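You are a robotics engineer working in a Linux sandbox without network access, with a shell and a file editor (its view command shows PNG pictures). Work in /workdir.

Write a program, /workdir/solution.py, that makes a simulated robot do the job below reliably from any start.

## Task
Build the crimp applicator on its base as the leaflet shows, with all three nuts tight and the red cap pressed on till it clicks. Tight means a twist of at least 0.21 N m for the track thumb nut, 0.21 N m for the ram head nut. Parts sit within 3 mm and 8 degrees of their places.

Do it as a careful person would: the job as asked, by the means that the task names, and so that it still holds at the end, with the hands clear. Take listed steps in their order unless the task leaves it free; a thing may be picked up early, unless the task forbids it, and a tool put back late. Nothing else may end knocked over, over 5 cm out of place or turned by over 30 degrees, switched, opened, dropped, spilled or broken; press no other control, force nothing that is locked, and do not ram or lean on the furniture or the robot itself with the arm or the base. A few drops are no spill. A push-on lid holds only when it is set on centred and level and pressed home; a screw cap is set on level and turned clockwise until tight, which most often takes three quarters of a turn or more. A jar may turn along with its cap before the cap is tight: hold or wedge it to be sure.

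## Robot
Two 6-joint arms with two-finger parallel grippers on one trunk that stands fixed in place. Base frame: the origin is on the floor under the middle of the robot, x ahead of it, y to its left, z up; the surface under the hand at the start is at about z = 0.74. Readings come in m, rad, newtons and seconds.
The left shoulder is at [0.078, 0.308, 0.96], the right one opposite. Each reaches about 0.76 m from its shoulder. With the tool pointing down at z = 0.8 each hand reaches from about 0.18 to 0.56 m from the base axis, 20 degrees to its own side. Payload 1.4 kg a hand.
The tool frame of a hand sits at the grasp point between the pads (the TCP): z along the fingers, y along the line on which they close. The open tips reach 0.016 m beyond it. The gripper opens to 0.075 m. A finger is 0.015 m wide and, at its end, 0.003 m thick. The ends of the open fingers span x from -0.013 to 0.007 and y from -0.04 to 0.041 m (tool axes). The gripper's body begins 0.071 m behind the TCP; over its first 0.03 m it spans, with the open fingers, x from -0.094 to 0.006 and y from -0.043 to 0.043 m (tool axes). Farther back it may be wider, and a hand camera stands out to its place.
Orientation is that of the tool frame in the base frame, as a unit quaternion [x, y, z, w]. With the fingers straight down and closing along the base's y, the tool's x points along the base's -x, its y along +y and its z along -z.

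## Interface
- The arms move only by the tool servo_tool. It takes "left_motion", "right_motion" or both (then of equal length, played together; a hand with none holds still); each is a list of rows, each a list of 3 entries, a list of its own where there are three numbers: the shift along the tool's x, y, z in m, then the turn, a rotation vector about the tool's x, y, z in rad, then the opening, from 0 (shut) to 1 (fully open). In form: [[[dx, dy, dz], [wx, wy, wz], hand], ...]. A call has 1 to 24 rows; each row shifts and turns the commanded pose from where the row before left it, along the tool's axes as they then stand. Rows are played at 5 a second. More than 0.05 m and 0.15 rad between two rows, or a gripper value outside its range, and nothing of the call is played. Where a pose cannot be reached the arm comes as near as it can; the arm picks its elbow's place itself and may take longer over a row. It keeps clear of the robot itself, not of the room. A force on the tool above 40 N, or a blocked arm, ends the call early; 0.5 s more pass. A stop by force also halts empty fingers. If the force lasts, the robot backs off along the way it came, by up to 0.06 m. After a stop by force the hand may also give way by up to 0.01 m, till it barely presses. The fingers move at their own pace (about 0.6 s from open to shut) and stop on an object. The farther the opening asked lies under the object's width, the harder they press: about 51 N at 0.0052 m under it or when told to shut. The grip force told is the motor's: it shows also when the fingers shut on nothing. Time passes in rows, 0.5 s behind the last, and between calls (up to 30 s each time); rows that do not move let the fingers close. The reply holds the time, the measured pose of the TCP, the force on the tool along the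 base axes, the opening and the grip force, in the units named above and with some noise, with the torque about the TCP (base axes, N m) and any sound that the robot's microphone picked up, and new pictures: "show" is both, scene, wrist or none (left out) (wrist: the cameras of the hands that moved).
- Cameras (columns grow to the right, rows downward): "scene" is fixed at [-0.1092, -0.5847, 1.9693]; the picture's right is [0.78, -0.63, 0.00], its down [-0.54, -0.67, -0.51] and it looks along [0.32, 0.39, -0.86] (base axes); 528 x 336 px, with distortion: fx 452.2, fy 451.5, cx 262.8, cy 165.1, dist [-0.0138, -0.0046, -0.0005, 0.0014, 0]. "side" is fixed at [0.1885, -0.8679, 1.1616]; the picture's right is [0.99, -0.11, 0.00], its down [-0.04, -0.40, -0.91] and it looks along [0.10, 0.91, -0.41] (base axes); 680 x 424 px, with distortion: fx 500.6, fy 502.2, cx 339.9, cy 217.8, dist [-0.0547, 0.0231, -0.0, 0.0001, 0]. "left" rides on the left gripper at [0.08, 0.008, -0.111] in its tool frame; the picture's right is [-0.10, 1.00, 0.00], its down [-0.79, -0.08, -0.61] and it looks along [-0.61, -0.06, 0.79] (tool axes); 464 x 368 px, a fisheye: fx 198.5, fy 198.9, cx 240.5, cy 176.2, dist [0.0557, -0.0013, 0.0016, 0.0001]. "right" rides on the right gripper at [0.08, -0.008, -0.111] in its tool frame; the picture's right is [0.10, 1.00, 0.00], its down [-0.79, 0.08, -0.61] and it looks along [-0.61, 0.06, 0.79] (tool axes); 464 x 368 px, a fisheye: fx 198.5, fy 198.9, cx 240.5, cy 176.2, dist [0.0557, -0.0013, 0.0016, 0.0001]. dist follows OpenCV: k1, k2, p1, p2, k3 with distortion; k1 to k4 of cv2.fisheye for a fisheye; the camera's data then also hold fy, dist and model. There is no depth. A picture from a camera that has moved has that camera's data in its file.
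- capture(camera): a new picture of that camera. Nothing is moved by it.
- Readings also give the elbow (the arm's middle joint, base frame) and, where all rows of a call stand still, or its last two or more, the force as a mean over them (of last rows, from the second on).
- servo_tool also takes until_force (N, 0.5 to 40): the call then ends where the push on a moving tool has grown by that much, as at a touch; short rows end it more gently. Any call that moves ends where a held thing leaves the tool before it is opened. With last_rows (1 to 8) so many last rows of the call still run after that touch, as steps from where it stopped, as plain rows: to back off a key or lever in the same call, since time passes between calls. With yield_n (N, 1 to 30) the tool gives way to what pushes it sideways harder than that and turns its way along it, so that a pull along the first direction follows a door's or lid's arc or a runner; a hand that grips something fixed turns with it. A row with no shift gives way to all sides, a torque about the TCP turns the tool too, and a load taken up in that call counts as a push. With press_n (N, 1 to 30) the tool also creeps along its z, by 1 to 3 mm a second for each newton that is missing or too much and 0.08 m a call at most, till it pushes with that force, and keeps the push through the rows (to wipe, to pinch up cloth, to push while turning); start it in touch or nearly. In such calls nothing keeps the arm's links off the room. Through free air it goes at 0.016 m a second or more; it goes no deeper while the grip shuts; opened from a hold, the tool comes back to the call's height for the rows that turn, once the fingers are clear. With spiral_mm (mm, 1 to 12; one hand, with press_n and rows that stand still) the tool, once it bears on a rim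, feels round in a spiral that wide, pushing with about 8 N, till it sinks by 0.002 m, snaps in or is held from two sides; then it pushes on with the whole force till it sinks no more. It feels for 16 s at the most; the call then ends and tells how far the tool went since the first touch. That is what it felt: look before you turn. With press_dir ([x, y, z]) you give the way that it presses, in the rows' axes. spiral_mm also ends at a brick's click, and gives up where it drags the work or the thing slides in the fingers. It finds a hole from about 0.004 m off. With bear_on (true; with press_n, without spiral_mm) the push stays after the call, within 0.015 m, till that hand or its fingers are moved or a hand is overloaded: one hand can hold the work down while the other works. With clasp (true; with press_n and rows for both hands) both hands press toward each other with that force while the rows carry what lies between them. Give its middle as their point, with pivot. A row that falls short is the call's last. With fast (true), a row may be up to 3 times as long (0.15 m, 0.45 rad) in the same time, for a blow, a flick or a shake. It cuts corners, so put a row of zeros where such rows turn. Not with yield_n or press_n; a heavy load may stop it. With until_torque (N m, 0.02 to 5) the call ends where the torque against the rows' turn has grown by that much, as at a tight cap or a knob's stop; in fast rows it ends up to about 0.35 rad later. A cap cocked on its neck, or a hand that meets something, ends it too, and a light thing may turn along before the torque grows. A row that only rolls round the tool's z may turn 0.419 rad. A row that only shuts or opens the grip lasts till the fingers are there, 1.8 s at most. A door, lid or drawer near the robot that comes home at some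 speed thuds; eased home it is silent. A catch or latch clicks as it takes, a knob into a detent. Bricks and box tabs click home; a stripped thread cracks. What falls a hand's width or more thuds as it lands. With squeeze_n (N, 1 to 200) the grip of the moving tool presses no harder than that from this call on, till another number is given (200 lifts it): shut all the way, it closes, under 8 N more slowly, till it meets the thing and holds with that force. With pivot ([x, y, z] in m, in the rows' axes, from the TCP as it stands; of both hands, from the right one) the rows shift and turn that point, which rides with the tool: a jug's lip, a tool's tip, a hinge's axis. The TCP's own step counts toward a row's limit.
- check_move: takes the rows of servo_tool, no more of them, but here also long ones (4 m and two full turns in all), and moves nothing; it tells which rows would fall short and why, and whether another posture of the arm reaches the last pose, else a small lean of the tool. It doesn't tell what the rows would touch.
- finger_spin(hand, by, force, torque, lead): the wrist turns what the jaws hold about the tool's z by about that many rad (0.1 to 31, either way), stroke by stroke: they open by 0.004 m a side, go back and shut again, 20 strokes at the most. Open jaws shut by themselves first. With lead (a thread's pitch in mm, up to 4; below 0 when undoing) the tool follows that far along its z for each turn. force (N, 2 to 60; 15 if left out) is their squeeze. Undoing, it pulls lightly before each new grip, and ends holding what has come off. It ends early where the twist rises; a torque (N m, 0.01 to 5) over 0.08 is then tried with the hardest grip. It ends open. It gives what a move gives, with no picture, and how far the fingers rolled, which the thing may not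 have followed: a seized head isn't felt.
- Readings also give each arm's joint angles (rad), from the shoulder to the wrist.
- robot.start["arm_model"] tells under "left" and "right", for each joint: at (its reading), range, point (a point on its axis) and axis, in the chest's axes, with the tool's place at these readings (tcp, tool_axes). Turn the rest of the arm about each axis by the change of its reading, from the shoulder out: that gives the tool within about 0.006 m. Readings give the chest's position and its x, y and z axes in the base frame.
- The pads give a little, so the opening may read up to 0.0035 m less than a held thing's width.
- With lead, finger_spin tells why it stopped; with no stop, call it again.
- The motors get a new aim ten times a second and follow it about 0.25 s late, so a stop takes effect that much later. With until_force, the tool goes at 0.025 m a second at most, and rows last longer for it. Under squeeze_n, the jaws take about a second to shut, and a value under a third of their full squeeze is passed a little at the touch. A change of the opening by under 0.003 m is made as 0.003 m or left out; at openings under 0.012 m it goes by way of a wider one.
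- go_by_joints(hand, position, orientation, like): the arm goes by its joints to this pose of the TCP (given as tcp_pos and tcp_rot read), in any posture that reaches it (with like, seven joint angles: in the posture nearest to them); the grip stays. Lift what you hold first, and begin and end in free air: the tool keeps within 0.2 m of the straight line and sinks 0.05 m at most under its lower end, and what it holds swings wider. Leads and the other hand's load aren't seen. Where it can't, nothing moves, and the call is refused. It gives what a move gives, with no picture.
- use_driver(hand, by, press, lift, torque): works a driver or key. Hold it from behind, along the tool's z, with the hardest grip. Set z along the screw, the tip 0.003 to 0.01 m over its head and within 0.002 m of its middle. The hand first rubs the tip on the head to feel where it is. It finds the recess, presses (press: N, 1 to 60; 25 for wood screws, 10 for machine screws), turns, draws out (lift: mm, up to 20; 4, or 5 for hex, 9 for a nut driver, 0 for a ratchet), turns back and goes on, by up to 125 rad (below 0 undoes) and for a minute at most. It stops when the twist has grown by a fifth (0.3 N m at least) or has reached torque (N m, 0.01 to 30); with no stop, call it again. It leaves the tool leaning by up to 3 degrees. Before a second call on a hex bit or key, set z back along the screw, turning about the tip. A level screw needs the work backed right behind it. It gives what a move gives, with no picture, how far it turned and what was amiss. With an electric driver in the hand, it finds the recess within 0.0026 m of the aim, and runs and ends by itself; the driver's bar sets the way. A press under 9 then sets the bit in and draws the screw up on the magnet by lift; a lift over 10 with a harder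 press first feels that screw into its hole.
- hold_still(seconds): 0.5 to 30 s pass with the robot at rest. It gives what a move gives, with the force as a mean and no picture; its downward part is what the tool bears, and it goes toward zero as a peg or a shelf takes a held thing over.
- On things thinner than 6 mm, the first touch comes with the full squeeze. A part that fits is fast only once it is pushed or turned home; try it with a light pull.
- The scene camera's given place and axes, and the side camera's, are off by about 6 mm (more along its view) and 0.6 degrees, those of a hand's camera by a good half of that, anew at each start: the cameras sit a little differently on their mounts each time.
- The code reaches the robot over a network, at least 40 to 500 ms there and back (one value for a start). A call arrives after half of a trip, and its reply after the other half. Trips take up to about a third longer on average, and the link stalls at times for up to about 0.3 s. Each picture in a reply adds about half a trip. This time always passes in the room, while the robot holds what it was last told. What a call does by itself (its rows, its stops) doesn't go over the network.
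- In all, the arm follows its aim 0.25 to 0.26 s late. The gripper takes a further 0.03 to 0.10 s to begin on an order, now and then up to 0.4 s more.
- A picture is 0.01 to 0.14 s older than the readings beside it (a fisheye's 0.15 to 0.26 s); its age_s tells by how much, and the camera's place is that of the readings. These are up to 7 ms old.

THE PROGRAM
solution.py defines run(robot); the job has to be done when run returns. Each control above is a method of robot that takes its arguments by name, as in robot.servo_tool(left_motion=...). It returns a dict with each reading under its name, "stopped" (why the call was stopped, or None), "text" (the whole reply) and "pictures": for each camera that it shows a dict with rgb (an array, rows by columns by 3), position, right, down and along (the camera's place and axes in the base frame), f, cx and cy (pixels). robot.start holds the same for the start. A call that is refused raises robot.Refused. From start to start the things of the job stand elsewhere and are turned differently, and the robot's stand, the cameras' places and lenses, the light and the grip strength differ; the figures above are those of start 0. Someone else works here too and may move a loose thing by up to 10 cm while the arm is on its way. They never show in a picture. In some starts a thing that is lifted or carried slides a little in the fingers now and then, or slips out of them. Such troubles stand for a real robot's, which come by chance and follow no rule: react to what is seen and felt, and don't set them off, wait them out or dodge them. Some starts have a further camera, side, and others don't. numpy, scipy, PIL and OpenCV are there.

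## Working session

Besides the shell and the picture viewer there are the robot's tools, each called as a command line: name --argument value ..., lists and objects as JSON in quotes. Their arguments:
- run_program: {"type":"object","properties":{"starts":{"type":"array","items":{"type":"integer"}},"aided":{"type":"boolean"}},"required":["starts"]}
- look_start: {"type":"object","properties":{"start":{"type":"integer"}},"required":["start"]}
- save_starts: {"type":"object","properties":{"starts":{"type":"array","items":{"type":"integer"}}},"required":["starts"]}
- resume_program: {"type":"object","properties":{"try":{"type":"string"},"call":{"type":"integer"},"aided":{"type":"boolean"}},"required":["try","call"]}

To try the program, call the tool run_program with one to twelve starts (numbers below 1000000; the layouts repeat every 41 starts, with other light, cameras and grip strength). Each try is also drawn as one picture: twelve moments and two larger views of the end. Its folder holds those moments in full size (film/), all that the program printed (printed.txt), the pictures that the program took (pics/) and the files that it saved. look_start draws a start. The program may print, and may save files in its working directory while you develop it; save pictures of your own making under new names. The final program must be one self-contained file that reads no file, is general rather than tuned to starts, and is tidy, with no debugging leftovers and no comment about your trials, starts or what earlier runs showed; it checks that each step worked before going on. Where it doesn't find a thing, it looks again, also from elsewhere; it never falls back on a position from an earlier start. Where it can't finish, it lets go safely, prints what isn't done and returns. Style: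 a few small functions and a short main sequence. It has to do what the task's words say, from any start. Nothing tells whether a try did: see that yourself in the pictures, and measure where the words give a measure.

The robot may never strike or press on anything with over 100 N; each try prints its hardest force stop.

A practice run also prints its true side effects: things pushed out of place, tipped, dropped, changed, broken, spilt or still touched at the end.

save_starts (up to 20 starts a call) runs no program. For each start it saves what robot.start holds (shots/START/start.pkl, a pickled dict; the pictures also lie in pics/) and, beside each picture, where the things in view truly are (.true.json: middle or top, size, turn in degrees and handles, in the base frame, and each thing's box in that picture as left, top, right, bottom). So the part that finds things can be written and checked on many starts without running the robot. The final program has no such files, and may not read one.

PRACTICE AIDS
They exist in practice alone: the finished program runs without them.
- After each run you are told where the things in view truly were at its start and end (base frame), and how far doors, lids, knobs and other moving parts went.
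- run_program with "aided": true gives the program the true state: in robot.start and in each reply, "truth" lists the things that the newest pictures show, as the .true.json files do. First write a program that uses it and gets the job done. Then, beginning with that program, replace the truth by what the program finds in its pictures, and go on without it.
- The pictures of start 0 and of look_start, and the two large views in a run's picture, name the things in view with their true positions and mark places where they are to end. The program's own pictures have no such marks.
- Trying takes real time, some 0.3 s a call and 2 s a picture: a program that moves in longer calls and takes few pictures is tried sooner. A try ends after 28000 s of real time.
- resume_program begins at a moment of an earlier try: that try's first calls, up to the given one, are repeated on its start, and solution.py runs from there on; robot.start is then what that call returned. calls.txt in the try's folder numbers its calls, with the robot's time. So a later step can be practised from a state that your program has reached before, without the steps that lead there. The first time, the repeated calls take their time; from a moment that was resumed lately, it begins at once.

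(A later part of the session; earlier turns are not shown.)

View /workdir/v/a.png

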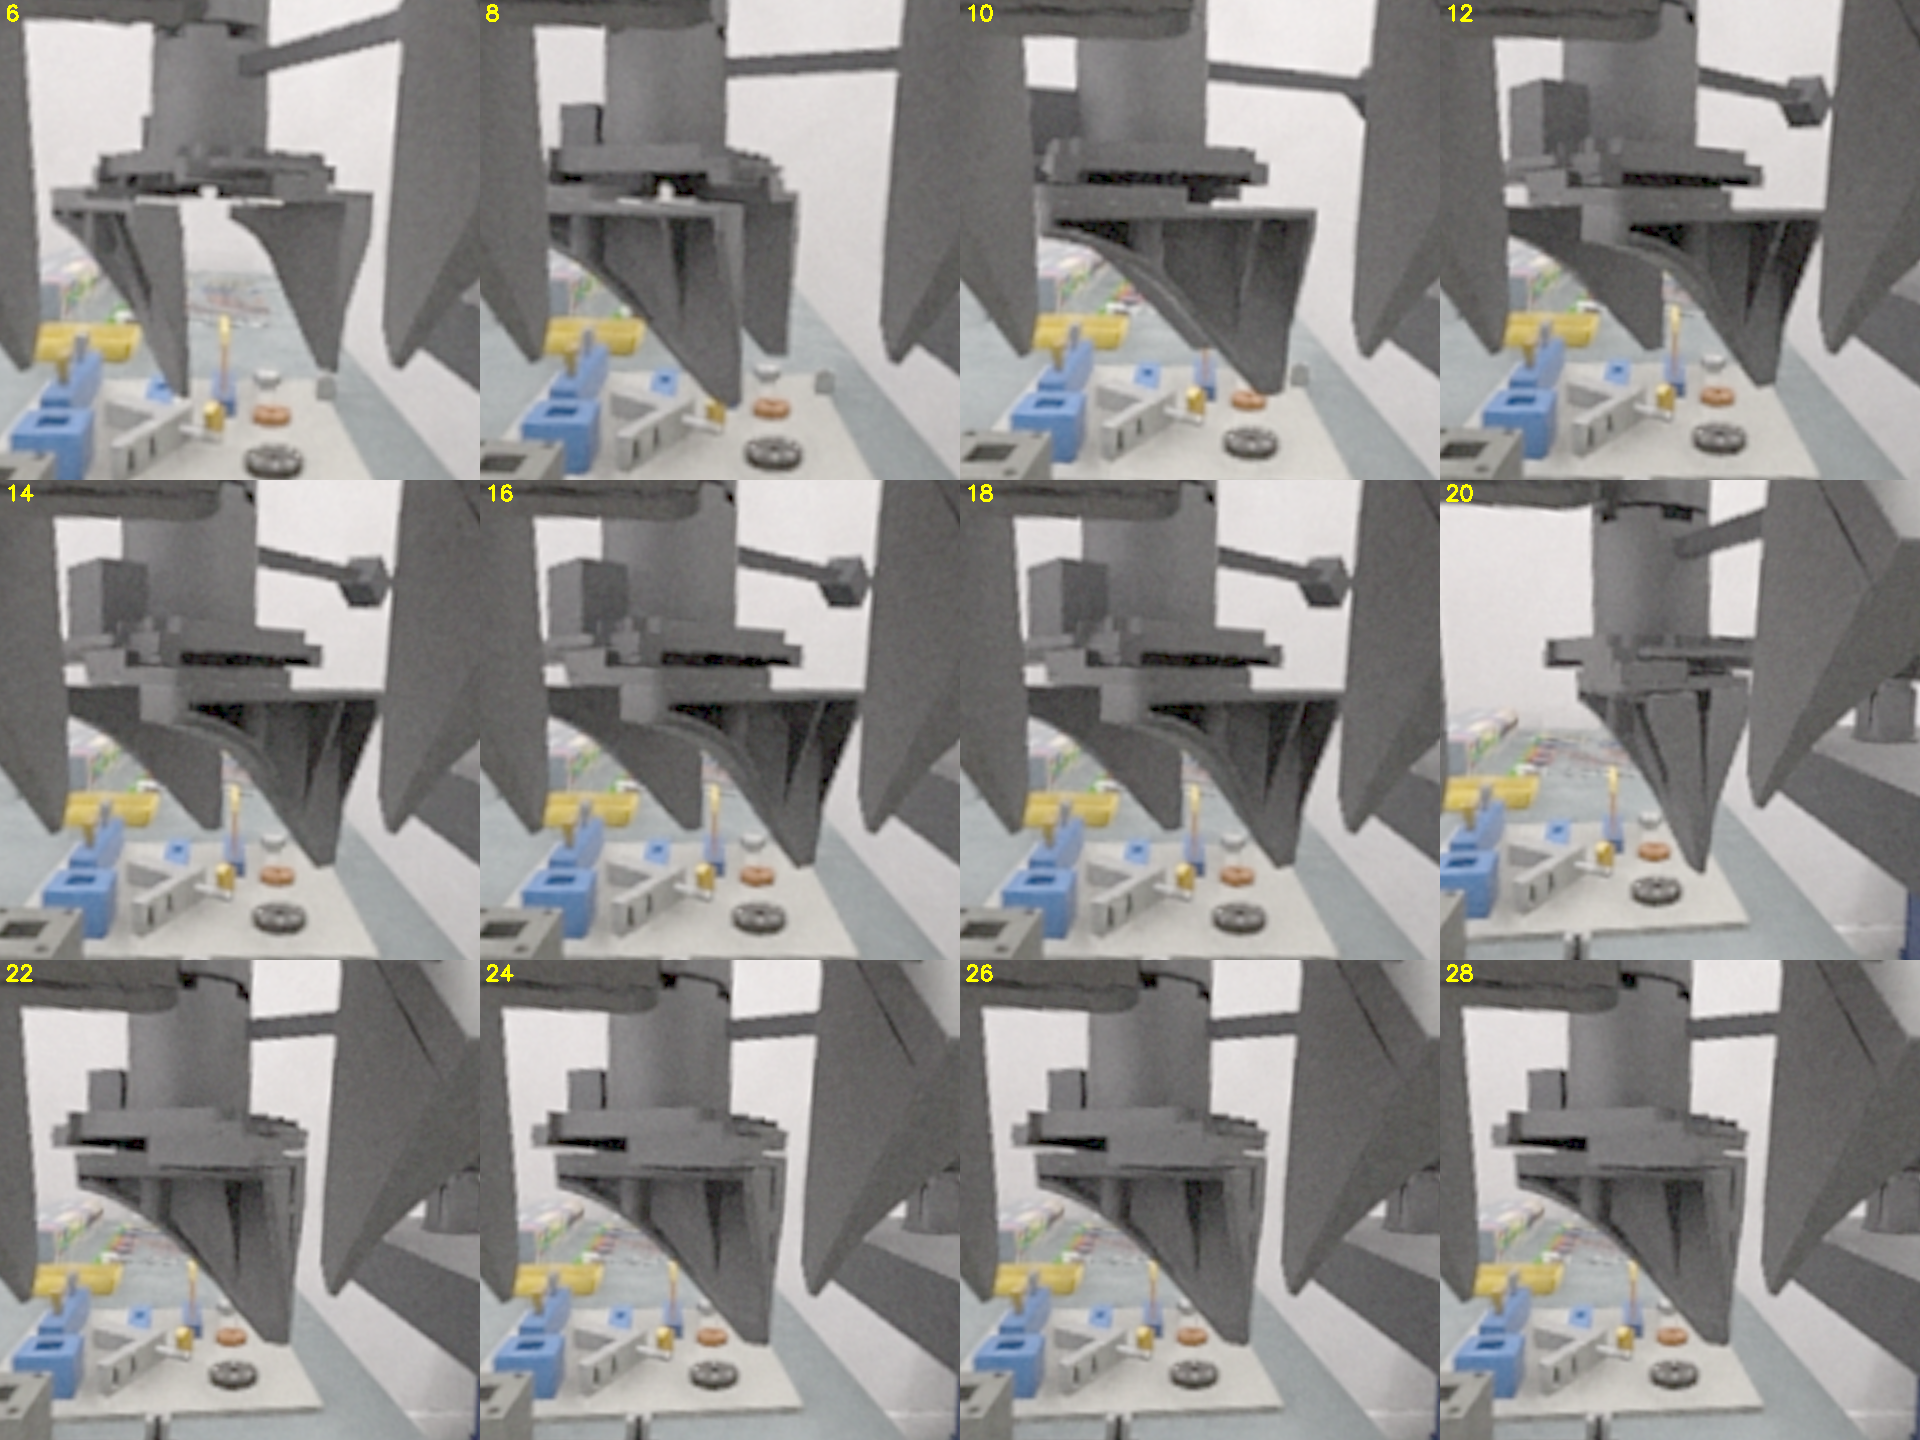

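```bash
cd /workdir; ls; ls dev src runs v | head -100; wc -l dev/*.py src/*.py
```

```text
dev
pics
runs
shots
solution.py
src
start0
up.py
v
dev:
__pycache__
ba0.py
cam0.py
kin0.py
lib0.py
t1.py
t2.py
t3.py
t4.py
t5.py
trk.py

runs:
004_start0
005_start0
006_start4
007_start0
008_start41
009_start41
010_start11

src:
a_geometry.py

v:
a.png
b.png
basepar.pkl
c.png
d.png
fit7.pkl
leaf.pkl
   35 dev/ba0.py
   41 dev/cam0.py
   15 dev/kin0.py
   70 dev/lib0.py
   13 dev/t1.py
   13 dev/t2.py
   14 dev/t3.py
   32 dev/t4.py
   15 dev/t5.py
  105 dev/trk.py
  170 src/a_geometry.py
  523 total
```

```bash
cd /workdir; cat dev/lib0.py; cat src/a_geometry.py; cat dev/cam0.py
```

```text
import numpy as np, pickle, os, time
from scipy.spatial.transform import Rotation as Rot
DOWN=np.array([[-1.,0,0],[0,1,0],[0,0,-1]])
def Rz(t): c,s=np.cos(t),np.sin(t); return np.array([[c,-s,0],[s,c,0],[0,0,1.]])
def Ry(t): c,s=np.cos(t),np.sin(t); return np.array([[c,0,s],[0,1.,0],[-s,0,c]])
def Rx(t): c,s=np.cos(t),np.sin(t); return np.array([[1.,0,0],[0,c,-s],[0,s,c]])
def rz(d): return Rz(np.radians(d))
def ry(d): return Ry(np.radians(d))
def rx(d): return Rx(np.radians(d))
SG={'left':-1,'right':1}
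L1,L2,L3,BEND=0.264,0.2522,0.074,0.2402
TOOL=np.array([0.044,0,0.1663])
LO=np.array([-2.5,-1.53,0.3,-1.53,-1.53,-2.05]); HI=np.array([2.5,2.05,3.05,1.53,1.53,2.05])
def canon(side,q): s=SG[side]; return np.array([s*q[0],q[1],q[3],q[4],s*(q[5]-np.pi/2),s*q[6]])
def fk(side,q):
    a1=q[1];a2=a1+q[2]-BEND;a3=a1+q[2]+q[3]; Z=Rz(q[0])
    W=np.array([0.06,-0.3*SG[side],0.96])+Z@np.array([0.02+L1*np.sin(a1)+L2*np.sin(a2)+L3*np.sin(a3),0,L1*np.cos(a1)+L2*np.cos(a2)+L3*np.cos(a3)])
    R=Z@Ry(a3)@Rx(q[4])@Rz(q[5]); return W+R@TOOL,R
def ik(side,p,R):
    W=p-R@TOOL-np.array([0.06,-0.3*SG[side],0.96]); az=np.arctan2(W[1],W[0]); M=Rz(-az)@R
    lat=np.arcsin(np.clip(-M[1,2],-1,1)); a3=np.arctan2(M[0,2],M[2,2])%(2*np.pi); roll=np.arctan2(M[1,0],M[1,1])
    r=np.hypot(W[0],W[1])-0.02-L3*np.sin(a3); h=W[2]-L3*np.cos(a3); c=(r*r+h*h-L1*L1-L2*L2)/(2*L1*L2)
    if abs(c)>1: return None
    e=np.arccos(c); a1=np.arctan2(r,h)-np.arctan2(L2*np.sin(e),L1+L2*np.cos(e))
    q=np.array([az,a1,e+BEND,a3-a1-e-BEND,lat,roll])
    return q if np.all(q>LO) and np.all(q<HI) else None
class Arm:
    def __init__(s,robot,side):
        s.robot,s.side=robot,side; s.read(robot.start); s.cp,s.cR=s.p.copy(),s.R.copy(); s.g=min(1,s.w/0.075); s.log=[]; s.verbose=True
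    def read(s,r):
        s.r=r; s.p=np.array(r[s.side+'_tcp_pos'],float); s.R=Rot.from_quat(r[s.side+'_tcp_rot']).as_matrix(); s.w=r[s.side+'_width']
        s.F=np.array(r[s.side+'_wrist_force']); s.q=canon(s.side,r[s.side+'_joint angles'])
    def rows(s,path,g):
        out=[];p,R=s.cp,s.cR
        for p1,R1 in path:
            out.append([(R.T@(p1-p)).tolist(),Rot.from_matrix(R.T@R1).as_rotvec().tolist(),g]); p,R=p1,R1
        return out
    def play(s,path,g,tail=0,**kw):
        rows=s.rows(path,g)+[[[0,0,0],[0,0,0],g]]*tail
        for i in range(0,len(rows),24):
            r=s.robot.servo_tool(**{s.side+'_motion':rows[i:i+24]},**kw); s.read(r)
            if r['stopped'] or 'short' in r['text']: print('STOP',r['stopped'],[l for l in r['text'].split('\n') if 'short' in l]); break
        s.cp,s.cR,s.g=path[-1][0].copy(),path[-1][1].copy(),g
        if s.verbose: print(s.side,'cmd',np.round(s.cp,4),'err mm',np.round((s.p-s.cp)*1e3,1),'dq',np.round(np.degrees(s.q-ik(s.side,s.cp,s.cR)),2),'F',s.F,'w',s.w,'t',r['time_s'])
        return r
    def move(s,p=None,R=None,g=None,step=0.04,rstep=0.14,tail=0,**kw):
        p=s.cp if p is None else np.array(p,float); R=s.cR if R is None else R; g=s.g if g is None else g
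        d=p-s.cp; w=Rot.from_matrix(s.cR.T@R).as_rotvec()
        n=max(1,int(np.ceil(max(np.linalg.norm(d)/step,np.linalg.norm(w)/rstep))))
        return s.play([(s.cp+d*i/n,s.cR@Rot.from_rotvec(w*i/n).as_matrix()) for i in range(1,n+1)],g,tail,**kw)
    def jmove(s,p,R,g=None,tail=0,**kw):
        q1=ik(s.side,np.array(p,float),R); g=s.g if g is None else g
        if q1 is None: print('no ik',p); return None
        q0=ik(s.side,s.cp,s.cR); n=1
        while True:
            path=[fk(s.side,q0+(q1-q0)*i/n) for i in range(1,n+1)]
            if all(np.linalg.norm(r[0])<0.04 and np.linalg.norm(r[1])<0.14 for r in s.rows(path,g)): break
            n+=1
        return s.play(path,g,tail,**kw)
    def pic(s,name,cam=None):
        r=s.robot.capture(camera=cam or s.side); s.log.append(dict(name=name,side=s.side,pic=r['pictures'][cam or s.side],q=s.q,p=s.p,R=s.R,cq=ik(s.side,s.cp,s.cR),w=s.w,truth=r.get('truth'))); return r
def jac(side,q):
    p,R=fk(side,q); J=np.zeros((6,6))
    for j in range(6):
        d=np.zeros(6); d[j]=1e-6; p1,R1=fk(side,q+d); J[:3,j]=(p1-p)/1e-6; J[3:,j]=Rot.from_matrix(R1@R.T).as_rotvec()/1e-6
    return J
def fineq(side,r):
    q=canon(side,r[side+'_joint angles']); p,R=fk(side,q); J=jac(side,q)
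    e=np.concatenate([(np.array(r[side+'_tcp_pos'])-p)/1e-4,Rot.from_matrix(Rot.from_quat(r[side+'_tcp_rot']).as_matrix()@R.T).as_rotvec()/1.2e-3,np.zeros(6)])
    A=np.vstack([J[:3]/1e-4,J[3:]/1.2e-3,np.eye(6)/7e-4]); return q+np.linalg.lstsq(A,e,rcond=None)[0]
import itertools
from functools import lru_cache

import cv2
import numpy as np
from scipy.spatial import ConvexHull
from scipy.spatial.transform import Rotation

MM = 1e-3
DEG = np.pi / 180
UP = np.array([0.0, 0.0, 1.0])
TABLE_Z = 0.74


# ---------------------------------------------------------------- poses (4 x 4 matrices)

def pose(position=(0, 0, 0), rotation=np.eye(3)):
    matrix = np.eye(4)
    matrix[:3, :3], matrix[:3, 3] = rotation, position
    return matrix


def shift(x=0.0, y=0.0, z=0.0):
    return pose((x, y, z))


def turn(axis, angle):
    """A turn about the axis 'x', 'y' or 'z'; an array of angles gives an array of poses."""
    angle = np.asarray(angle, float)
    i, j = {"x": (1, 2), "y": (2, 0), "z": (0, 1)}[axis]
    matrix = np.tile(np.eye(4), angle.shape + (1, 1))
    matrix[..., i, i] = matrix[..., j, j] = np.cos(angle)
    matrix[..., j, i], matrix[..., i, j] = np.sin(angle), -np.sin(angle)
    return matrix


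def inverse(matrix):
    return np.linalg.inv(matrix)


def carry(matrix, points):
    return points @ np.swapaxes(matrix[..., :3, :3], -1, -2) + (
        matrix[..., None, :3, 3] if matrix.ndim > 2 else matrix[:3, 3])


def nudged(matrix, step):
    """The pose after a shift and a turn about its own origin, both along the outer axes."""
    return pose(matrix[:3, 3] + step[:3], cv2.Rodrigues(np.array(step[3:], float))[0] @ matrix[:3, :3])


def gap(to, start):
    """The step that nudges one pose to another."""
    return np.r_[to[:3, 3] - start[:3, 3], Rotation.from_matrix(to[:3, :3] @ start[:3, :3].T).as_rotvec()]


def raised(matrix, height):
    return shift(z=height) @ matrix


def unit(vectors):
    return vectors / (np.linalg.norm(vectors, axis=-1, keepdims=True) + 1e-12)


def angle_between(a, b):
    return np.arccos(np.clip(np.sum(unit(a) * unit(b), -1), -1, 1))


def heading(matrix):
    return np.arctan2(matrix[1, 0], matrix[0, 0])


# ---------------------------------------------------------------- shapes (given in mm)

class Shape:
    """A rigid thing as convex solids, with points along the edges that a camera can see."""
    SPACING = 2.0 * MM
    FACES = 14

    def __init__(self):
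        self.planes = np.zeros((0, self.FACES, 4))
        self.corners, self.rods, self.colours = [], [], []
        self.points, self.tangents = np.zeros((0, 3)), np.zeros((0, 3))

    def add_edge(self, points, tangents):
        self.points = np.vstack([self.points, points])
        self.tangents = np.vstack([self.tangents, unit(tangents)])
        return self

    def line(self, *corners):
        corners = np.array(corners, float) * MM
        for a, b in zip(corners, corners[1:]):
            length = np.linalg.norm(b - a)
            count = max(1, round(min(length / self.SPACING, 2 * np.sqrt(length / self.SPACING) + 3)))
            along = (np.arange(count)[:, None] + 0.75) / (count + 0.5)
            self.add_edge(a + along * (b - a), np.tile(b - a, (count, 1)))
        return self

    def circle(self, x, y, radius, z):
        angles = np.linspace(0, 2 * np.pi, max(10, round(2 * np.pi * radius * MM / self.SPACING)), endpoint=False)
        cos, sin = np.cos(angles), np.sin(angles)
        points = np.c_[x + radius * cos, y + radius * sin, np.full(len(cos), z)] * MM
        return self.add_edge(points, np.c_[-sin, cos, 0 * cos])

    def slot(self, x, y, size_x, size_y, z):
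        signs = ((-1, -1), (1, -1), (1, 1), (-1, 1), (-1, -1))
        return self.line(*[(x + a * size_x / 2, y + b * size_y / 2, z) for a, b in signs])

    def solid(self, corners, colour=None, edges=True):
        corners = np.array(corners, float)
        hull = ConvexHull(corners)
        planes = hull.equations[np.unique(hull.equations.round(3) + 0.0, axis=0, return_index=True)[1]]
        padded = np.tile([0, 0, 0, -1.0], (self.FACES, 1))
        padded[:len(planes)] = planes * [1, 1, 1, MM]
        self.planes = np.concatenate([self.planes, padded[None]])
        self.corners.append(corners * MM)
        self.colours.append(colour)
        for face, others in enumerate(hull.neighbors if edges else ()):
            for other in others[others > face]:
                if hull.equations[face, :3] @ hull.equations[other, :3] < 0.98:
                    self.line(*corners[np.intersect1d(hull.simplices[face], hull.simplices[other])])
        return self

    def box(self, xs, ys, zs, colour=None, edges=True):
        return self.solid(list(itertools.product(xs, ys, zs)), colour, edges)

    def rod(self, x, y, radius, zs, colour=None, bore=0):
        angles = np.arange(12) * np.pi / 6
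        self.solid([(x + radius * np.cos(a), y + radius * np.sin(a), z) for a in angles for z in zs], colour, False)
        self.rods.append(np.array([x, y, radius, *zs]) * MM)
        for z in zs:
            self.circle(x, y, radius, z)
            if bore:
                self.circle(x, y, bore, z)
        return self

    def outline(self, eye):
        """Edge points and tangents, with the flanks of the round solids as seen from the eye."""
        points, tangents = [self.points], [self.tangents]
        for x, y, radius, low, high in self.rods:
            offset = eye[:2] - (x, y)
            if np.hypot(*offset) > 1.5 * radius:
                count = max(2, round((high - low) / self.SPACING))
                heights = low + (np.arange(count) + 0.5) * (high - low) / count
                for side in (-1, 1):
                    angle = np.arctan2(offset[1], offset[0]) + side * np.arccos(radius / np.hypot(*offset))
                    flank = (x + radius * np.cos(angle), y + radius * np.sin(angle))
                    points.append(np.c_[np.tile(flank, (count, 1)), heights])
                    tangents.append(np.tile(UP, (count, 1)))
        return np.vstack(points), np.vstack(tangents)


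def placed_planes(things):
    """The faces of all solids of the given (shape, pose) pairs in the room."""
    return np.concatenate([shape.planes @ inverse(at) for shape, at in things] + [np.zeros((0, Shape.FACES, 4))])


def ray_entries(eye, points, planes, slack=0.0):
    """For each ray from the eye to a point and each solid: the share of the way at which it enters, or inf."""
    start = (planes[..., :3] @ eye + planes[..., 3] + slack).astype(np.float32)
    rate = ((points - eye).astype(np.float32) @ planes[..., :3].reshape(-1, 3).T.astype(np.float32))
    rate = rate.reshape(len(points), *start.shape)
    with np.errstate(divide="ignore", invalid="ignore"):
        share = -start / rate
    enter = np.where(rate < 0, share, 0).max(-1)
    leave = np.where(rate >= 0, share, np.inf).min(-1)
    return np.where(enter < leave, enter, np.inf)


def hidden(eye, points, planes, slack=0.25 * MM):
    return (ray_entries(eye, points, planes, slack) < 1).any(-1)
import numpy as np, cv2
def cam_R(p): 
    R=np.array([p['right'],p['down'],p['along']],float).T
    u,_,v=np.linalg.svd(R); return u@v
def project(p,X,R=None,t=None):
    R=cam_R(p) if R is None else R; t=np.array(p['position']) if t is None else t
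    Xc=(X-t)@R; x,y,z=Xc[...,0],Xc[...,1],Xc[...,2]; k=p['dist']
    if p['model']=='fisheye':
        r=np.hypot(x,y)+1e-12; th=np.arctan2(r,z); t2=th*th
        d=th*(1+t2*(k[0]+t2*(k[1]+t2*(k[2]+t2*k[3]))))/r
        return np.stack([p['f']*x*d+p['cx'],p['fy']*y*d+p['cy']],-1)
    a,b=x/z,y/z; r2=a*a+b*b; g=1+r2*(k[0]+r2*(k[1]+r2*k[4]))
    return np.stack([p['f']*(a*g+2*k[2]*a*b+k[3]*(r2+2*a*a))+p['cx'],p['fy']*(b*g+k[2]*(r2+2*b*b)+2*k[3]*a*b)+p['cy']],-1)
def plane(p,o,u,v,W,H,res):
    gx,gy=np.meshgrid(np.arange(W)*res,np.arange(H)*res)
    X=np.array(o)+gx[...,None]*np.array(u)+gy[...,None]*np.array(v)
    m=project(p,X).astype(np.float32)
    return cv2.remap(p['rgb'],m[...,0],m[...,1],cv2.INTER_CUBIC)
def save(n,rgb): cv2.imwrite(n,np.ascontiguousarray(rgb[...,::-1]))
def look_at(p,X,half,n=400,R=None,t=None,up=(0,0,1)):
    """Pinhole view from the camera's place toward X, half = half width in m at X."""
    t0=np.array(p['position']) if t is None else t; d=np.array(X)-t0; d/=np.linalg.norm(d)
    u=np.cross(d,up if abs(d@np.array(up))<0.98 else (1,0,0)); u/=np.linalg.norm(u); v=np.cross(d,u)
    g=np.linspace(-half,half,n); gx,gy=np.meshgrid(g,g)
    m=project(p,np.array(X)+gx[...,None]*u+gy[...,None]*v,R,t).astype(np.float32)
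    return cv2.remap(p['rgb'],m[...,0],m[...,1],cv2.INTER_CUBIC)
def grid(ims,c):
    ims=list(ims)
    while len(ims)%c: ims.append(ims[0]*0)
    return np.vstack([np.hstack(ims[i:i+c]) for i in range(0,len(ims),c)])
COL=[(220,0,0),(0,150,0),(0,0,230),(200,140,0),(160,0,200),(0,170,170),(90,90,90)]
def plot(curves,W=300,H=220,title=''):
    im=np.full((H,W,3),255,np.uint8); xs=np.concatenate([c[0] for c in curves]); ys=np.concatenate([c[1] for c in curves])
    x0,x1,y0,y1=xs.min(),xs.max()+1e-9,ys.min(),ys.max()+1e-9
    f=lambda x,y:np.stack([10+(np.array(x)-x0)/(x1-x0)*(W-20),H-14-(np.array(y)-y0)/(y1-y0)*(H-34)],-1).astype(np.int32)
    if y0<0<y1: cv2.polylines(im,[f([x0,x1],[0,0])],False,(200,200,200))
    for k,c in enumerate(curves):
        P=f(c[0],c[1])
        if len(c)<3: cv2.polylines(im,[P],False,COL[k%7],1,cv2.LINE_AA)
        for p in P: cv2.circle(im,tuple(map(int,p)),2,COL[k%7],-1)
    cv2.putText(im,f'{title} y[{y0:.3g},{y1:.3g}]',(3,12),0,0.42,(0,0,0)); cv2.putText(im,f'x[{x0:.3g},{x1:.3g}]',(3,H-2),0,0.38,(0,0,0)); cv2.rectangle(im,(0,0),(W-1,H-1),(0,0,0)); return im
```

```bash
cd /workdir; cat dev/trk.py; cat dev/t4.py; cat solution.py; cat up.py
```

```text
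import sys,pickle; sys.path[:0]=['/workdir/dev','/workdir/src']
from a_geometry import *
from cam0 import save,grid,plot
import lib0
from scipy.optimize import least_squares
np.set_printoptions(precision=2,suppress=True,linewidth=200)
class View:
    def __init__(s,p):
        s.rgb=p['rgb']; s.img=cv2.GaussianBlur(p['rgb'].astype(np.float32),(0,0),0.6)
        R=np.array([p['right'],p['down'],p['along']],float).T; u,_,v=np.linalg.svd(R)
        s.at=pose(p['position'],u@v); s.given=s.at.copy(); s.f=np.array([p['f'],p['fy']]); s.c=np.array([p['cx'],p['cy']]); s.k=p['dist']; s.p=p
        s.block=np.zeros((0,14,4)); s.mask=np.ones(s.rgb.shape[:2],np.float32)
    def project(s,X):
        L=(X-s.at[:3,3])@s.at[:3,:3]; r=np.hypot(L[...,0],L[...,1])+1e-12; th=np.arctan2(r,L[...,2]); t2=th*th; k=s.k
        return L[...,:2]*(th*(1+t2*(k[0]+t2*(k[1]+t2*(k[2]+t2*k[3]))))/r)[...,None]*s.f+s.c
def samp(img,u):
    u=u.astype(np.float32); sh=u.shape[:-1]; u=u.reshape(len(u),-1,2)
    return cv2.remap(img,u,None,cv2.INTER_LINEAR).reshape(sh+img.shape[2:])
def visible(v,shape,at,others=()):
    P,T=shape.outline(carry(inverse(at),v.at[:3,3])); X=carry(at,P); u=v.project(X)
    ok=(samp(v.mask,u)>0.99)&(np.linalg.norm(u-v.c,axis=1)<215)&(u.min(1)>4)&(u[:,1]<362)&(u[:,0]<458)
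    ok&=~hidden(v.at[:3,3],X,np.concatenate([placed_planes([(shape,at),*others]),v.block]))
    ok&=np.abs((T@at[:3,:3].T*unit(X-v.at[:3,3])).sum(1))<0.95
    return P[ok],T[ok],np.nonzero(ok)[0]
def match(v,X,T,reach):
    u=v.project(X); t=unit(v.project(X+1e-4*T)-u); n=np.c_[-t[:,1],t[:,0]]
    o=np.arange(-np.ceil(2*reach)-2,np.ceil(2*reach)+2.1)*0.5
    pr=samp(v.img,u[:,None,None]+o[None,:,None,None]*n[:,None,None]+np.array([-1.,0,1])[None,None,:,None]*t[:,None,None]).mean(2)
    g=np.linalg.norm(pr[:,2:]-pr[:,:-2],axis=-1)/np.sqrt(3); o=o[1:-1]
    pk=(g[:,1:-1]>=g[:,2:])&(g[:,1:-1]>g[:,:-2])
    val=pk*np.minimum(g[:,1:-1],12+0.2*g[:,1:-1])*np.exp(-0.5*(o[1:-1]/(0.7*reach))**2); j=val.argmax(1)+1; i=np.arange(len(j))
    a,b,c=g[i,j-1],g[i,j],g[i,j+1]; d=o[j]+0.25*(a-c)/np.minimum(a-2*b+c,-1e-6)
    w=(val.max(1)>0)*b*b/(b*b+6.0**2)
    return u,n,np.where(w>0,d,0),w
def normal_eq(v,X,T,c,reach):
    u,n,d,w=match(v,X,T,reach); w=w/(1+(d/(0.25*reach))**2)
    g=np.stack([((v.project(X+e)-u)*n).sum(1) for e in np.eye(3)*1e-5],1)/1e-5
    J=np.c_[g,np.cross(X-c,g)]; return (J*w[:,None]).T@J,J.T@(w*d),w,d
def coarse(v,X,T,R=20):
    u=v.project(X); t=unit(v.project(X+1e-4*T)-u); n=np.c_[-t[:,1],t[:,0]]
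    im=cv2.GaussianBlur(v.img,(0,0),1.0).mean(2); G=np.dstack([cv2.Sobel(im,-1,1,0)/8,cv2.Sobel(im,-1,0,1)/8])*v.mask[...,None]
    o=np.stack(np.meshgrid(*[np.arange(-R,R+1.)]*2),-1).reshape(-1,2); s=samp(G,u[:,None]+o[None])
    al=np.abs((s*n[:,None]).sum(-1)); ac=np.abs((s*t[:,None]).sum(-1)); sc=((al-ac)/(np.hypot(al,ac)+3)).mean(0); k=sc.argmax(); return o[k],sc[k]
def fit(v,shape,at,R=20,others=()):
    P,T,_=visible(v,shape,at,others)
    if len(P)<60: return None
    if R:
        best=(-1,None)
        for a in (-2,0,2):
            at1=nudged(at,np.r_[0,0,0,v.at[:3,2]*a*DEG]); X=carry(at1,P[::2]); o,sc=coarse(v,X,T[::2]@at1[:3,:3].T,R)
            if sc>best[0]: best=(sc,at1,o)
        sc,at,o=best; c=carry(at,P).mean(0); Jp=np.stack([v.project(c+e)-v.project(c) for e in np.eye(3)*1e-4],1)/1e-4
        at=nudged(at,np.r_[np.linalg.pinv(Jp)@o,0,0,0])
    for i,reach in enumerate((6,6,4,4,3,3,2,2,1.5,1.5,1.5,1.5)):
        if i%3==0: P,T,_=visible(v,shape,at,others)
        if len(P)<60: return None
        H,b,w,d=normal_eq(v,carry(at,P),T@at[:3,:3].T,at[:3,3],reach)
        at=nudged(at,np.linalg.solve(H+np.diag([1e4]*3+[300]*3),b))
    return at,H,w.mean(),len(w)
def overlay(v,things,s=3,box=None,gam=0.75):
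    im=cv2.resize((255*(v.rgb/255)**gam).astype(np.uint8),None,fx=s,fy=s,interpolation=cv2.INTER_CUBIC); U=[]
    for sh,at in things:
        P,T,_=visible(v,sh,at,[t for t in things if t[0] is not sh or t[1] is not at]); u=(v.project(carry(at,P))+0.5)*s-0.5; U.append(u)
        for q in u: cv2.circle(im,(int(q[0]*16),int(q[1]*16)),14,(0,255,0),-1,cv2.LINE_AA,4)
    if box:
        U=np.vstack(U); c=((U.min(0)+U.max(0))/2) if len(U) else np.array([600,400]); im=cv2.getRectSubPix(im,box,tuple(map(float,c)))
    return im
BP=dict(h=17.8,tx0=10,tx1=56,ty=-50,tw=52,th=76,hx=32,hy=-50,hw=20.8,hd=20.8,ax=-37,aw=36,ah=30,w=-3,i=-25,sl=19,sw=9.1,cx=-48,cw=13.7,c0=42,c1=30.2,c2=36.6,cs=5.2,ch=44,sx=-15,s1=80,s2=20,sh=69.2,sr=3.9,sr2=3.85,px=36,p1=70,p2=14,ph=50,pr=2.8,kr=7,kh=30,qr=2.4,qh=44)
def mkbase(p):
    p=type('P',(),p); s=Shape().box((-60,60),(-105,105),(0,p.h))
    s.box((p.tx0,p.tx1),(p.ty-p.tw/2,p.ty+p.tw/2),(p.h,p.th)).slot(p.hx,p.hy,p.hd,p.hw,p.th)
    s.box((p.ax,p.tx0),(p.ty-p.aw/2,p.ty+p.aw/2),(p.h,p.ah)).slot(p.w,p.ty,p.sw,p.sl,p.ah).slot(p.i,p.ty,p.sw,p.sl,p.ah)
    for g in(-1,1):
        y0,y1,y2=p.ty+g*p.c0,p.ty+g*p.c1,p.ty+g*p.c2; x0,x1,x2,x3=p.cx-p.cw/2,p.cx-p.cs/2,p.cx+p.cs/2,p.cx+p.cw/2
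        s.box((x0,x3),(y0,y2),(p.h,p.ch),edges=False).box((x0,x1),(y1,y2),(p.h,p.ch),edges=False).box((x2,x3),(y1,y2),(p.h,p.ch),edges=False)
        U=[(x0,y0),(x0,y1),(x1,y1),(x1,y2),(x2,y2),(x2,y1),(x3,y1),(x3,y0),(x0,y0)]
        for z in(p.h,p.ch): s.line(*[(x,y,z) for x,y in U])
        for x,y in U[:2]+U[6:8]: s.line((x,y,p.h),(x,y,p.ch))
    for y in(p.s1,p.s2): s.rod(p.sx,y,p.sr2,(p.h,p.sh-12)).rod(p.sx,y,p.sr,(p.sh-12,p.sh))
    s.rod(p.px,p.p1,p.pr,(p.h,p.ph)).rod(p.px,p.p2,p.kr,(p.h,p.kh)).rod(p.px,p.p2,p.qr,(p.kh,p.qh))
    return s
def gripmask(imgs):
    m=np.median([cv2.GaussianBlur(i.mean(2),(0,0),1) for i in imgs],0); hi=np.percentile([i.mean(2) for i in imgs],85,axis=0)
    hi=cv2.GaussianBlur(hi,(0,0),1.5); return cv2.erode((hi>0.55*np.median(hi[20:150,100:380])).astype(np.float32),np.ones((5,5)))
def refine(mk,par,names,obs,iters=4,reach=1.5,prior=0.3,fixpose=None):
    """obs: list of [view, pose]; joint fit of poses and shape parameters"""
    for it in range(iters):
        sh=mk(par); alt=[mk({**par,n:par[n]+0.003}) for n in names]; K=len(names)+1; A=np.eye(K)*prior; bb=np.zeros(K); keep=[]; rs=[]
        for o in obs:
            v,at=o[:2]; P,T,idx=visible(v,sh,at,o[2] if len(o)>2 else ()); X=carry(at,P); u,n,d,w=match(v,X,T@at[:3,:3].T,reach); w=w/(1+(d/(0.25*reach))**2); rs.append((w*d*d).sum()/w.sum())
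            g=np.stack([((v.project(X+e)-u)*n).sum(1) for e in np.eye(3)*1e-5],1)/1e-5; J=np.c_[g,np.cross(X-at[:3,3],g)]
            eye=carry(inverse(at),v.at[:3,3]); P0=sh.outline(eye)[0]; cols=[]
            for a in alt:
                P1=a.outline(eye)[0]; D=(P1-P0)[idx]/0.003 if len(P1)==len(P0) else 0*P
                D[np.abs(D).max(1)>0.02]=0
                cols.append((D@at[:3,:3].T*g).sum(1))
            pol=np.sign(samp(v.img,u+(d[:,None]+1)*n).mean(1)-samp(v.img,u+(d[:,None]-1)*n).mean(1)); Q=np.c_[np.array(cols).T,pol]
            Hp=(J*w[:,None]).T@J+np.diag([1e4]*3+[300]*3)*(1 if fixpose is None else fixpose); Hi=np.linalg.inv(Hp); C=(J*w[:,None]).T@Q; bp=J.T@(w*d)
            A+=(Q*w[:,None]).T@Q-C.T@Hi@C; bb+=Q.T@(w*d)-C.T@Hi@bp; keep.append((Hi,C,bp))
        x=np.linalg.solve(A,bb)
        for o,(Hi,C,bp) in zip(obs,keep): o[1]=nudged(o[1],Hi@(bp-C@x))
        for n,dx in zip(names,x): par[n]+=dx
    sd=np.sqrt(np.diag(np.linalg.inv(A)))*0.3
    print('rms',np.sqrt(np.mean(rs)),'pol',x[-1],' '.join(f'{n}={par[n]:.2f}({s:.2f})' for n,s in zip(names,sd)))
    return par
from trk import *
from lib0 import fk,jac,SG
base=mkbase(BP); B=pose((0.435,0.02,0.74))
L=pickle.load(open('runs/007_start0/log.pkl','rb'))
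M={s:gripmask([l['pic']['rgb'] for l in L if l['side']==s]) for s in('left','right')}
def grav(side,q):
    a1=q[1];a2=a1+q[2]-0.24;a3=a1+q[2]+q[3]; J=jac(side,q); p,R=fk(side,q); c=R@np.array([-0.044,0,-0.1]); F=np.array([0,0,-9.0])
    t=J.T@np.r_[F,np.cross(c,F)]; t[2]+=(0.12*10+0.25*6)*np.sin(a2); t[1]+=(0.12*10+0.25*6)*np.sin(a2)+(0.13*12+0.264*16)*np.sin(a1); return t
D={'left':[],'right':[]}
for side in D:
    prev=None
    for i,l in enumerate(L):
        if l['side']!=side: continue
        v=View(l['pic']); v.mask=M[side]; r=fit(v,base,B); dirn=np.sign(l['cq']-l['q']); 
        if r and r[3]>400 and r[2]>0.27:
            mount=inverse(pose(l['p'],l['R']))@v.at
            D[side].append(dict(i=i,v=v,at=r[0],H=r[1],q=l['q'],dirn=dirn,mount=mount))
for side,d in D.items():
    m=np.mean([e['mount'] for e in d],0); u,_,w=np.linalg.svd(m[:3,:3]); m[:3,:3]=u@w; print(side,len(d)); print(np.array2string(m,precision=4))
    for e in d:
        tool=e['v'].given@inverse(m); e['q']=e['q']+np.linalg.solve(jac(side,e['q']),gap(tool,pose(*fk(side,e['q'])))); e['g']=grav(side,e['q'])
        C=np.linalg.inv(e['H']/0.6**2)+np.diag([0.3e-3**2]*3+[(0.08*DEG)**2]*3); e['W']=np.linalg.cholesky(np.linalg.inv(C)).T
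    for name,sig in (('offs',[3]*6+[3]*3+[.4]*3+[1e-3]*3+[1e-3]*3+[1e-3]*6+[1e-3]*6),('sag',[3]*6+[3]*3+[.4]*3+[1e-3]*6+[1e-3,1,1,1,1,1]+[1e-3]*6),('sag+play',[3]*6+[3]*3+[.4]*3+[1e-3]*6+[1e-3,1,1,1,1,1]+[.2]*6),('all',[3]*6+[3]*3+[.4]*3+[5]*3+[1]*3+[1e-3,1,1,1,1,1]+[.2]*6)):
        def res(x,raw=False):
            r=[]
            for e in d:
                cam=pose(*fk(side,e['q']+DEG*(x[:6]+x[18:24]*e['g']-x[24:30]*e['dirn'])))@nudged(m,np.r_[x[6:9]*MM,x[9:12]*DEG])
                g=gap(e['v'].at@inverse(cam)@nudged(B,np.r_[x[12:15]*MM,x[15:18]*DEG]),e['at']); r.append(g if raw else e['W']@g)
            return np.array(r) if raw else np.r_[np.ravel(r),x/sig]
        s=least_squares(res,np.zeros(30),loss='soft_l1'); r=res(s.x,True)
        print(name,'cost %.1f'%s.cost,'med',np.median(np.abs(r),0)[:3]*1e3,np.median(np.abs(r),0)[3:]/DEG); print('   ',*[s.x[k:k+6] for k in range(0,30,6)])
    print(np.c_[[e['i'] for e in d],r[:,:3]*1e3,r[:,3:]/DEG,[e['g'] for e in d]][::2])
import sys,os
sys.path.insert(0,'/workdir/dev')
from lib0 import *
def run(robot):
    R=Arm(robot,'right'); L=Arm(robot,'left'); R.verbose=L.verbose=False
    B=np.array(robot.start['truth'][0]['centre']); B[2]=0.74
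    def radial(a,name,d,yaw,tilt=0):
        az=np.degrees(np.arctan2(B[1]+d[1]+0.3*SG[a.side],B[0]+d[0]-0.06))
        for t in range(tilt,tilt+45,5):
            Rr=rz(az)@ry(-t)@rz(yaw-az)@DOWN
            if ik(a.side,B+d,Rr) is not None: break
        if a.jmove(B+d,Rr,tail=2): a.pic(name)
    for a in (R,L):
        sg=SG[a.side]
        a.jmove([0.33,-0.33*sg,0.97],rz(20*sg)@ry(-50)@DOWN)
        for g in (1,0.66,0.33,0.12,0,1):
            a.move(g=g,tail=4); a.pic('own')
    L.jmove([0.36,0.12,0.92],rz(-90)@ry(-45)@DOWN); 
    for g in (1,0.0):
      for yaw in (-60,-20,20,60,90,120,150):
        R.jmove([0.34,-0.02,0.87],rz(yaw)@DOWN,g=g,tail=3); R.pic('other','left'); R.log[-1]['lq']=L.q; R.pic('otherside','side')
    R.jmove([0.33,-0.25,0.95],DOWN,g=1); L.jmove([0.33,0.25,0.95],DOWN)
    for a in (R,L):
        sg=SG[a.side]
        for y in (-0.045,0.045):
            for yaw in (-60,0,60,120): radial(a,'base',[0.0,y,0.11],yaw*sg)
        radial(a,'base',[-0.03,-0.045*sg,0.1],0,40)
        radial(a,'base',[-0.05,-0.1*sg,0.2],0,0)
        if a is R:
            for d in ([-0.03,-0.2,0.11],[0.03,-0.3,0.1],[-0.05,-0.33,0.1],[-0.15,-0.2,0.07],[-0.13,-0.33,0.07]):
                for yaw,t in ((-80,0),(0,25),(80,0)): radial(R,'rmat',d,yaw,t)
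        else:
            for d in ([-0.08,0.2,0.05],[-0.13,0.3,0.05],[0.02,0.22,0.05],[-0.02,0.33,0.05]):
                for yaw,t in ((-70,0),(0,25),(70,0)): radial(L,'lmat',d,yaw,t)
        radial(a,'up',[-0.1,-0.35*sg,0.22],0,0)
    pickle.dump(R.log+L.log,open('log.pkl','wb'))
import sys,cv2
a=sys.argv
im=cv2.imread(a[1]); s=float(a[3])
if len(a)>4:
    x0,y0,x1,y1=map(int,a[4:8]); im=im[y0:y1,x0:x1]
cv2.imwrite(a[2],cv2.resize(im,None,fx=s,fy=s,interpolation=cv2.INTER_CUBIC))
```

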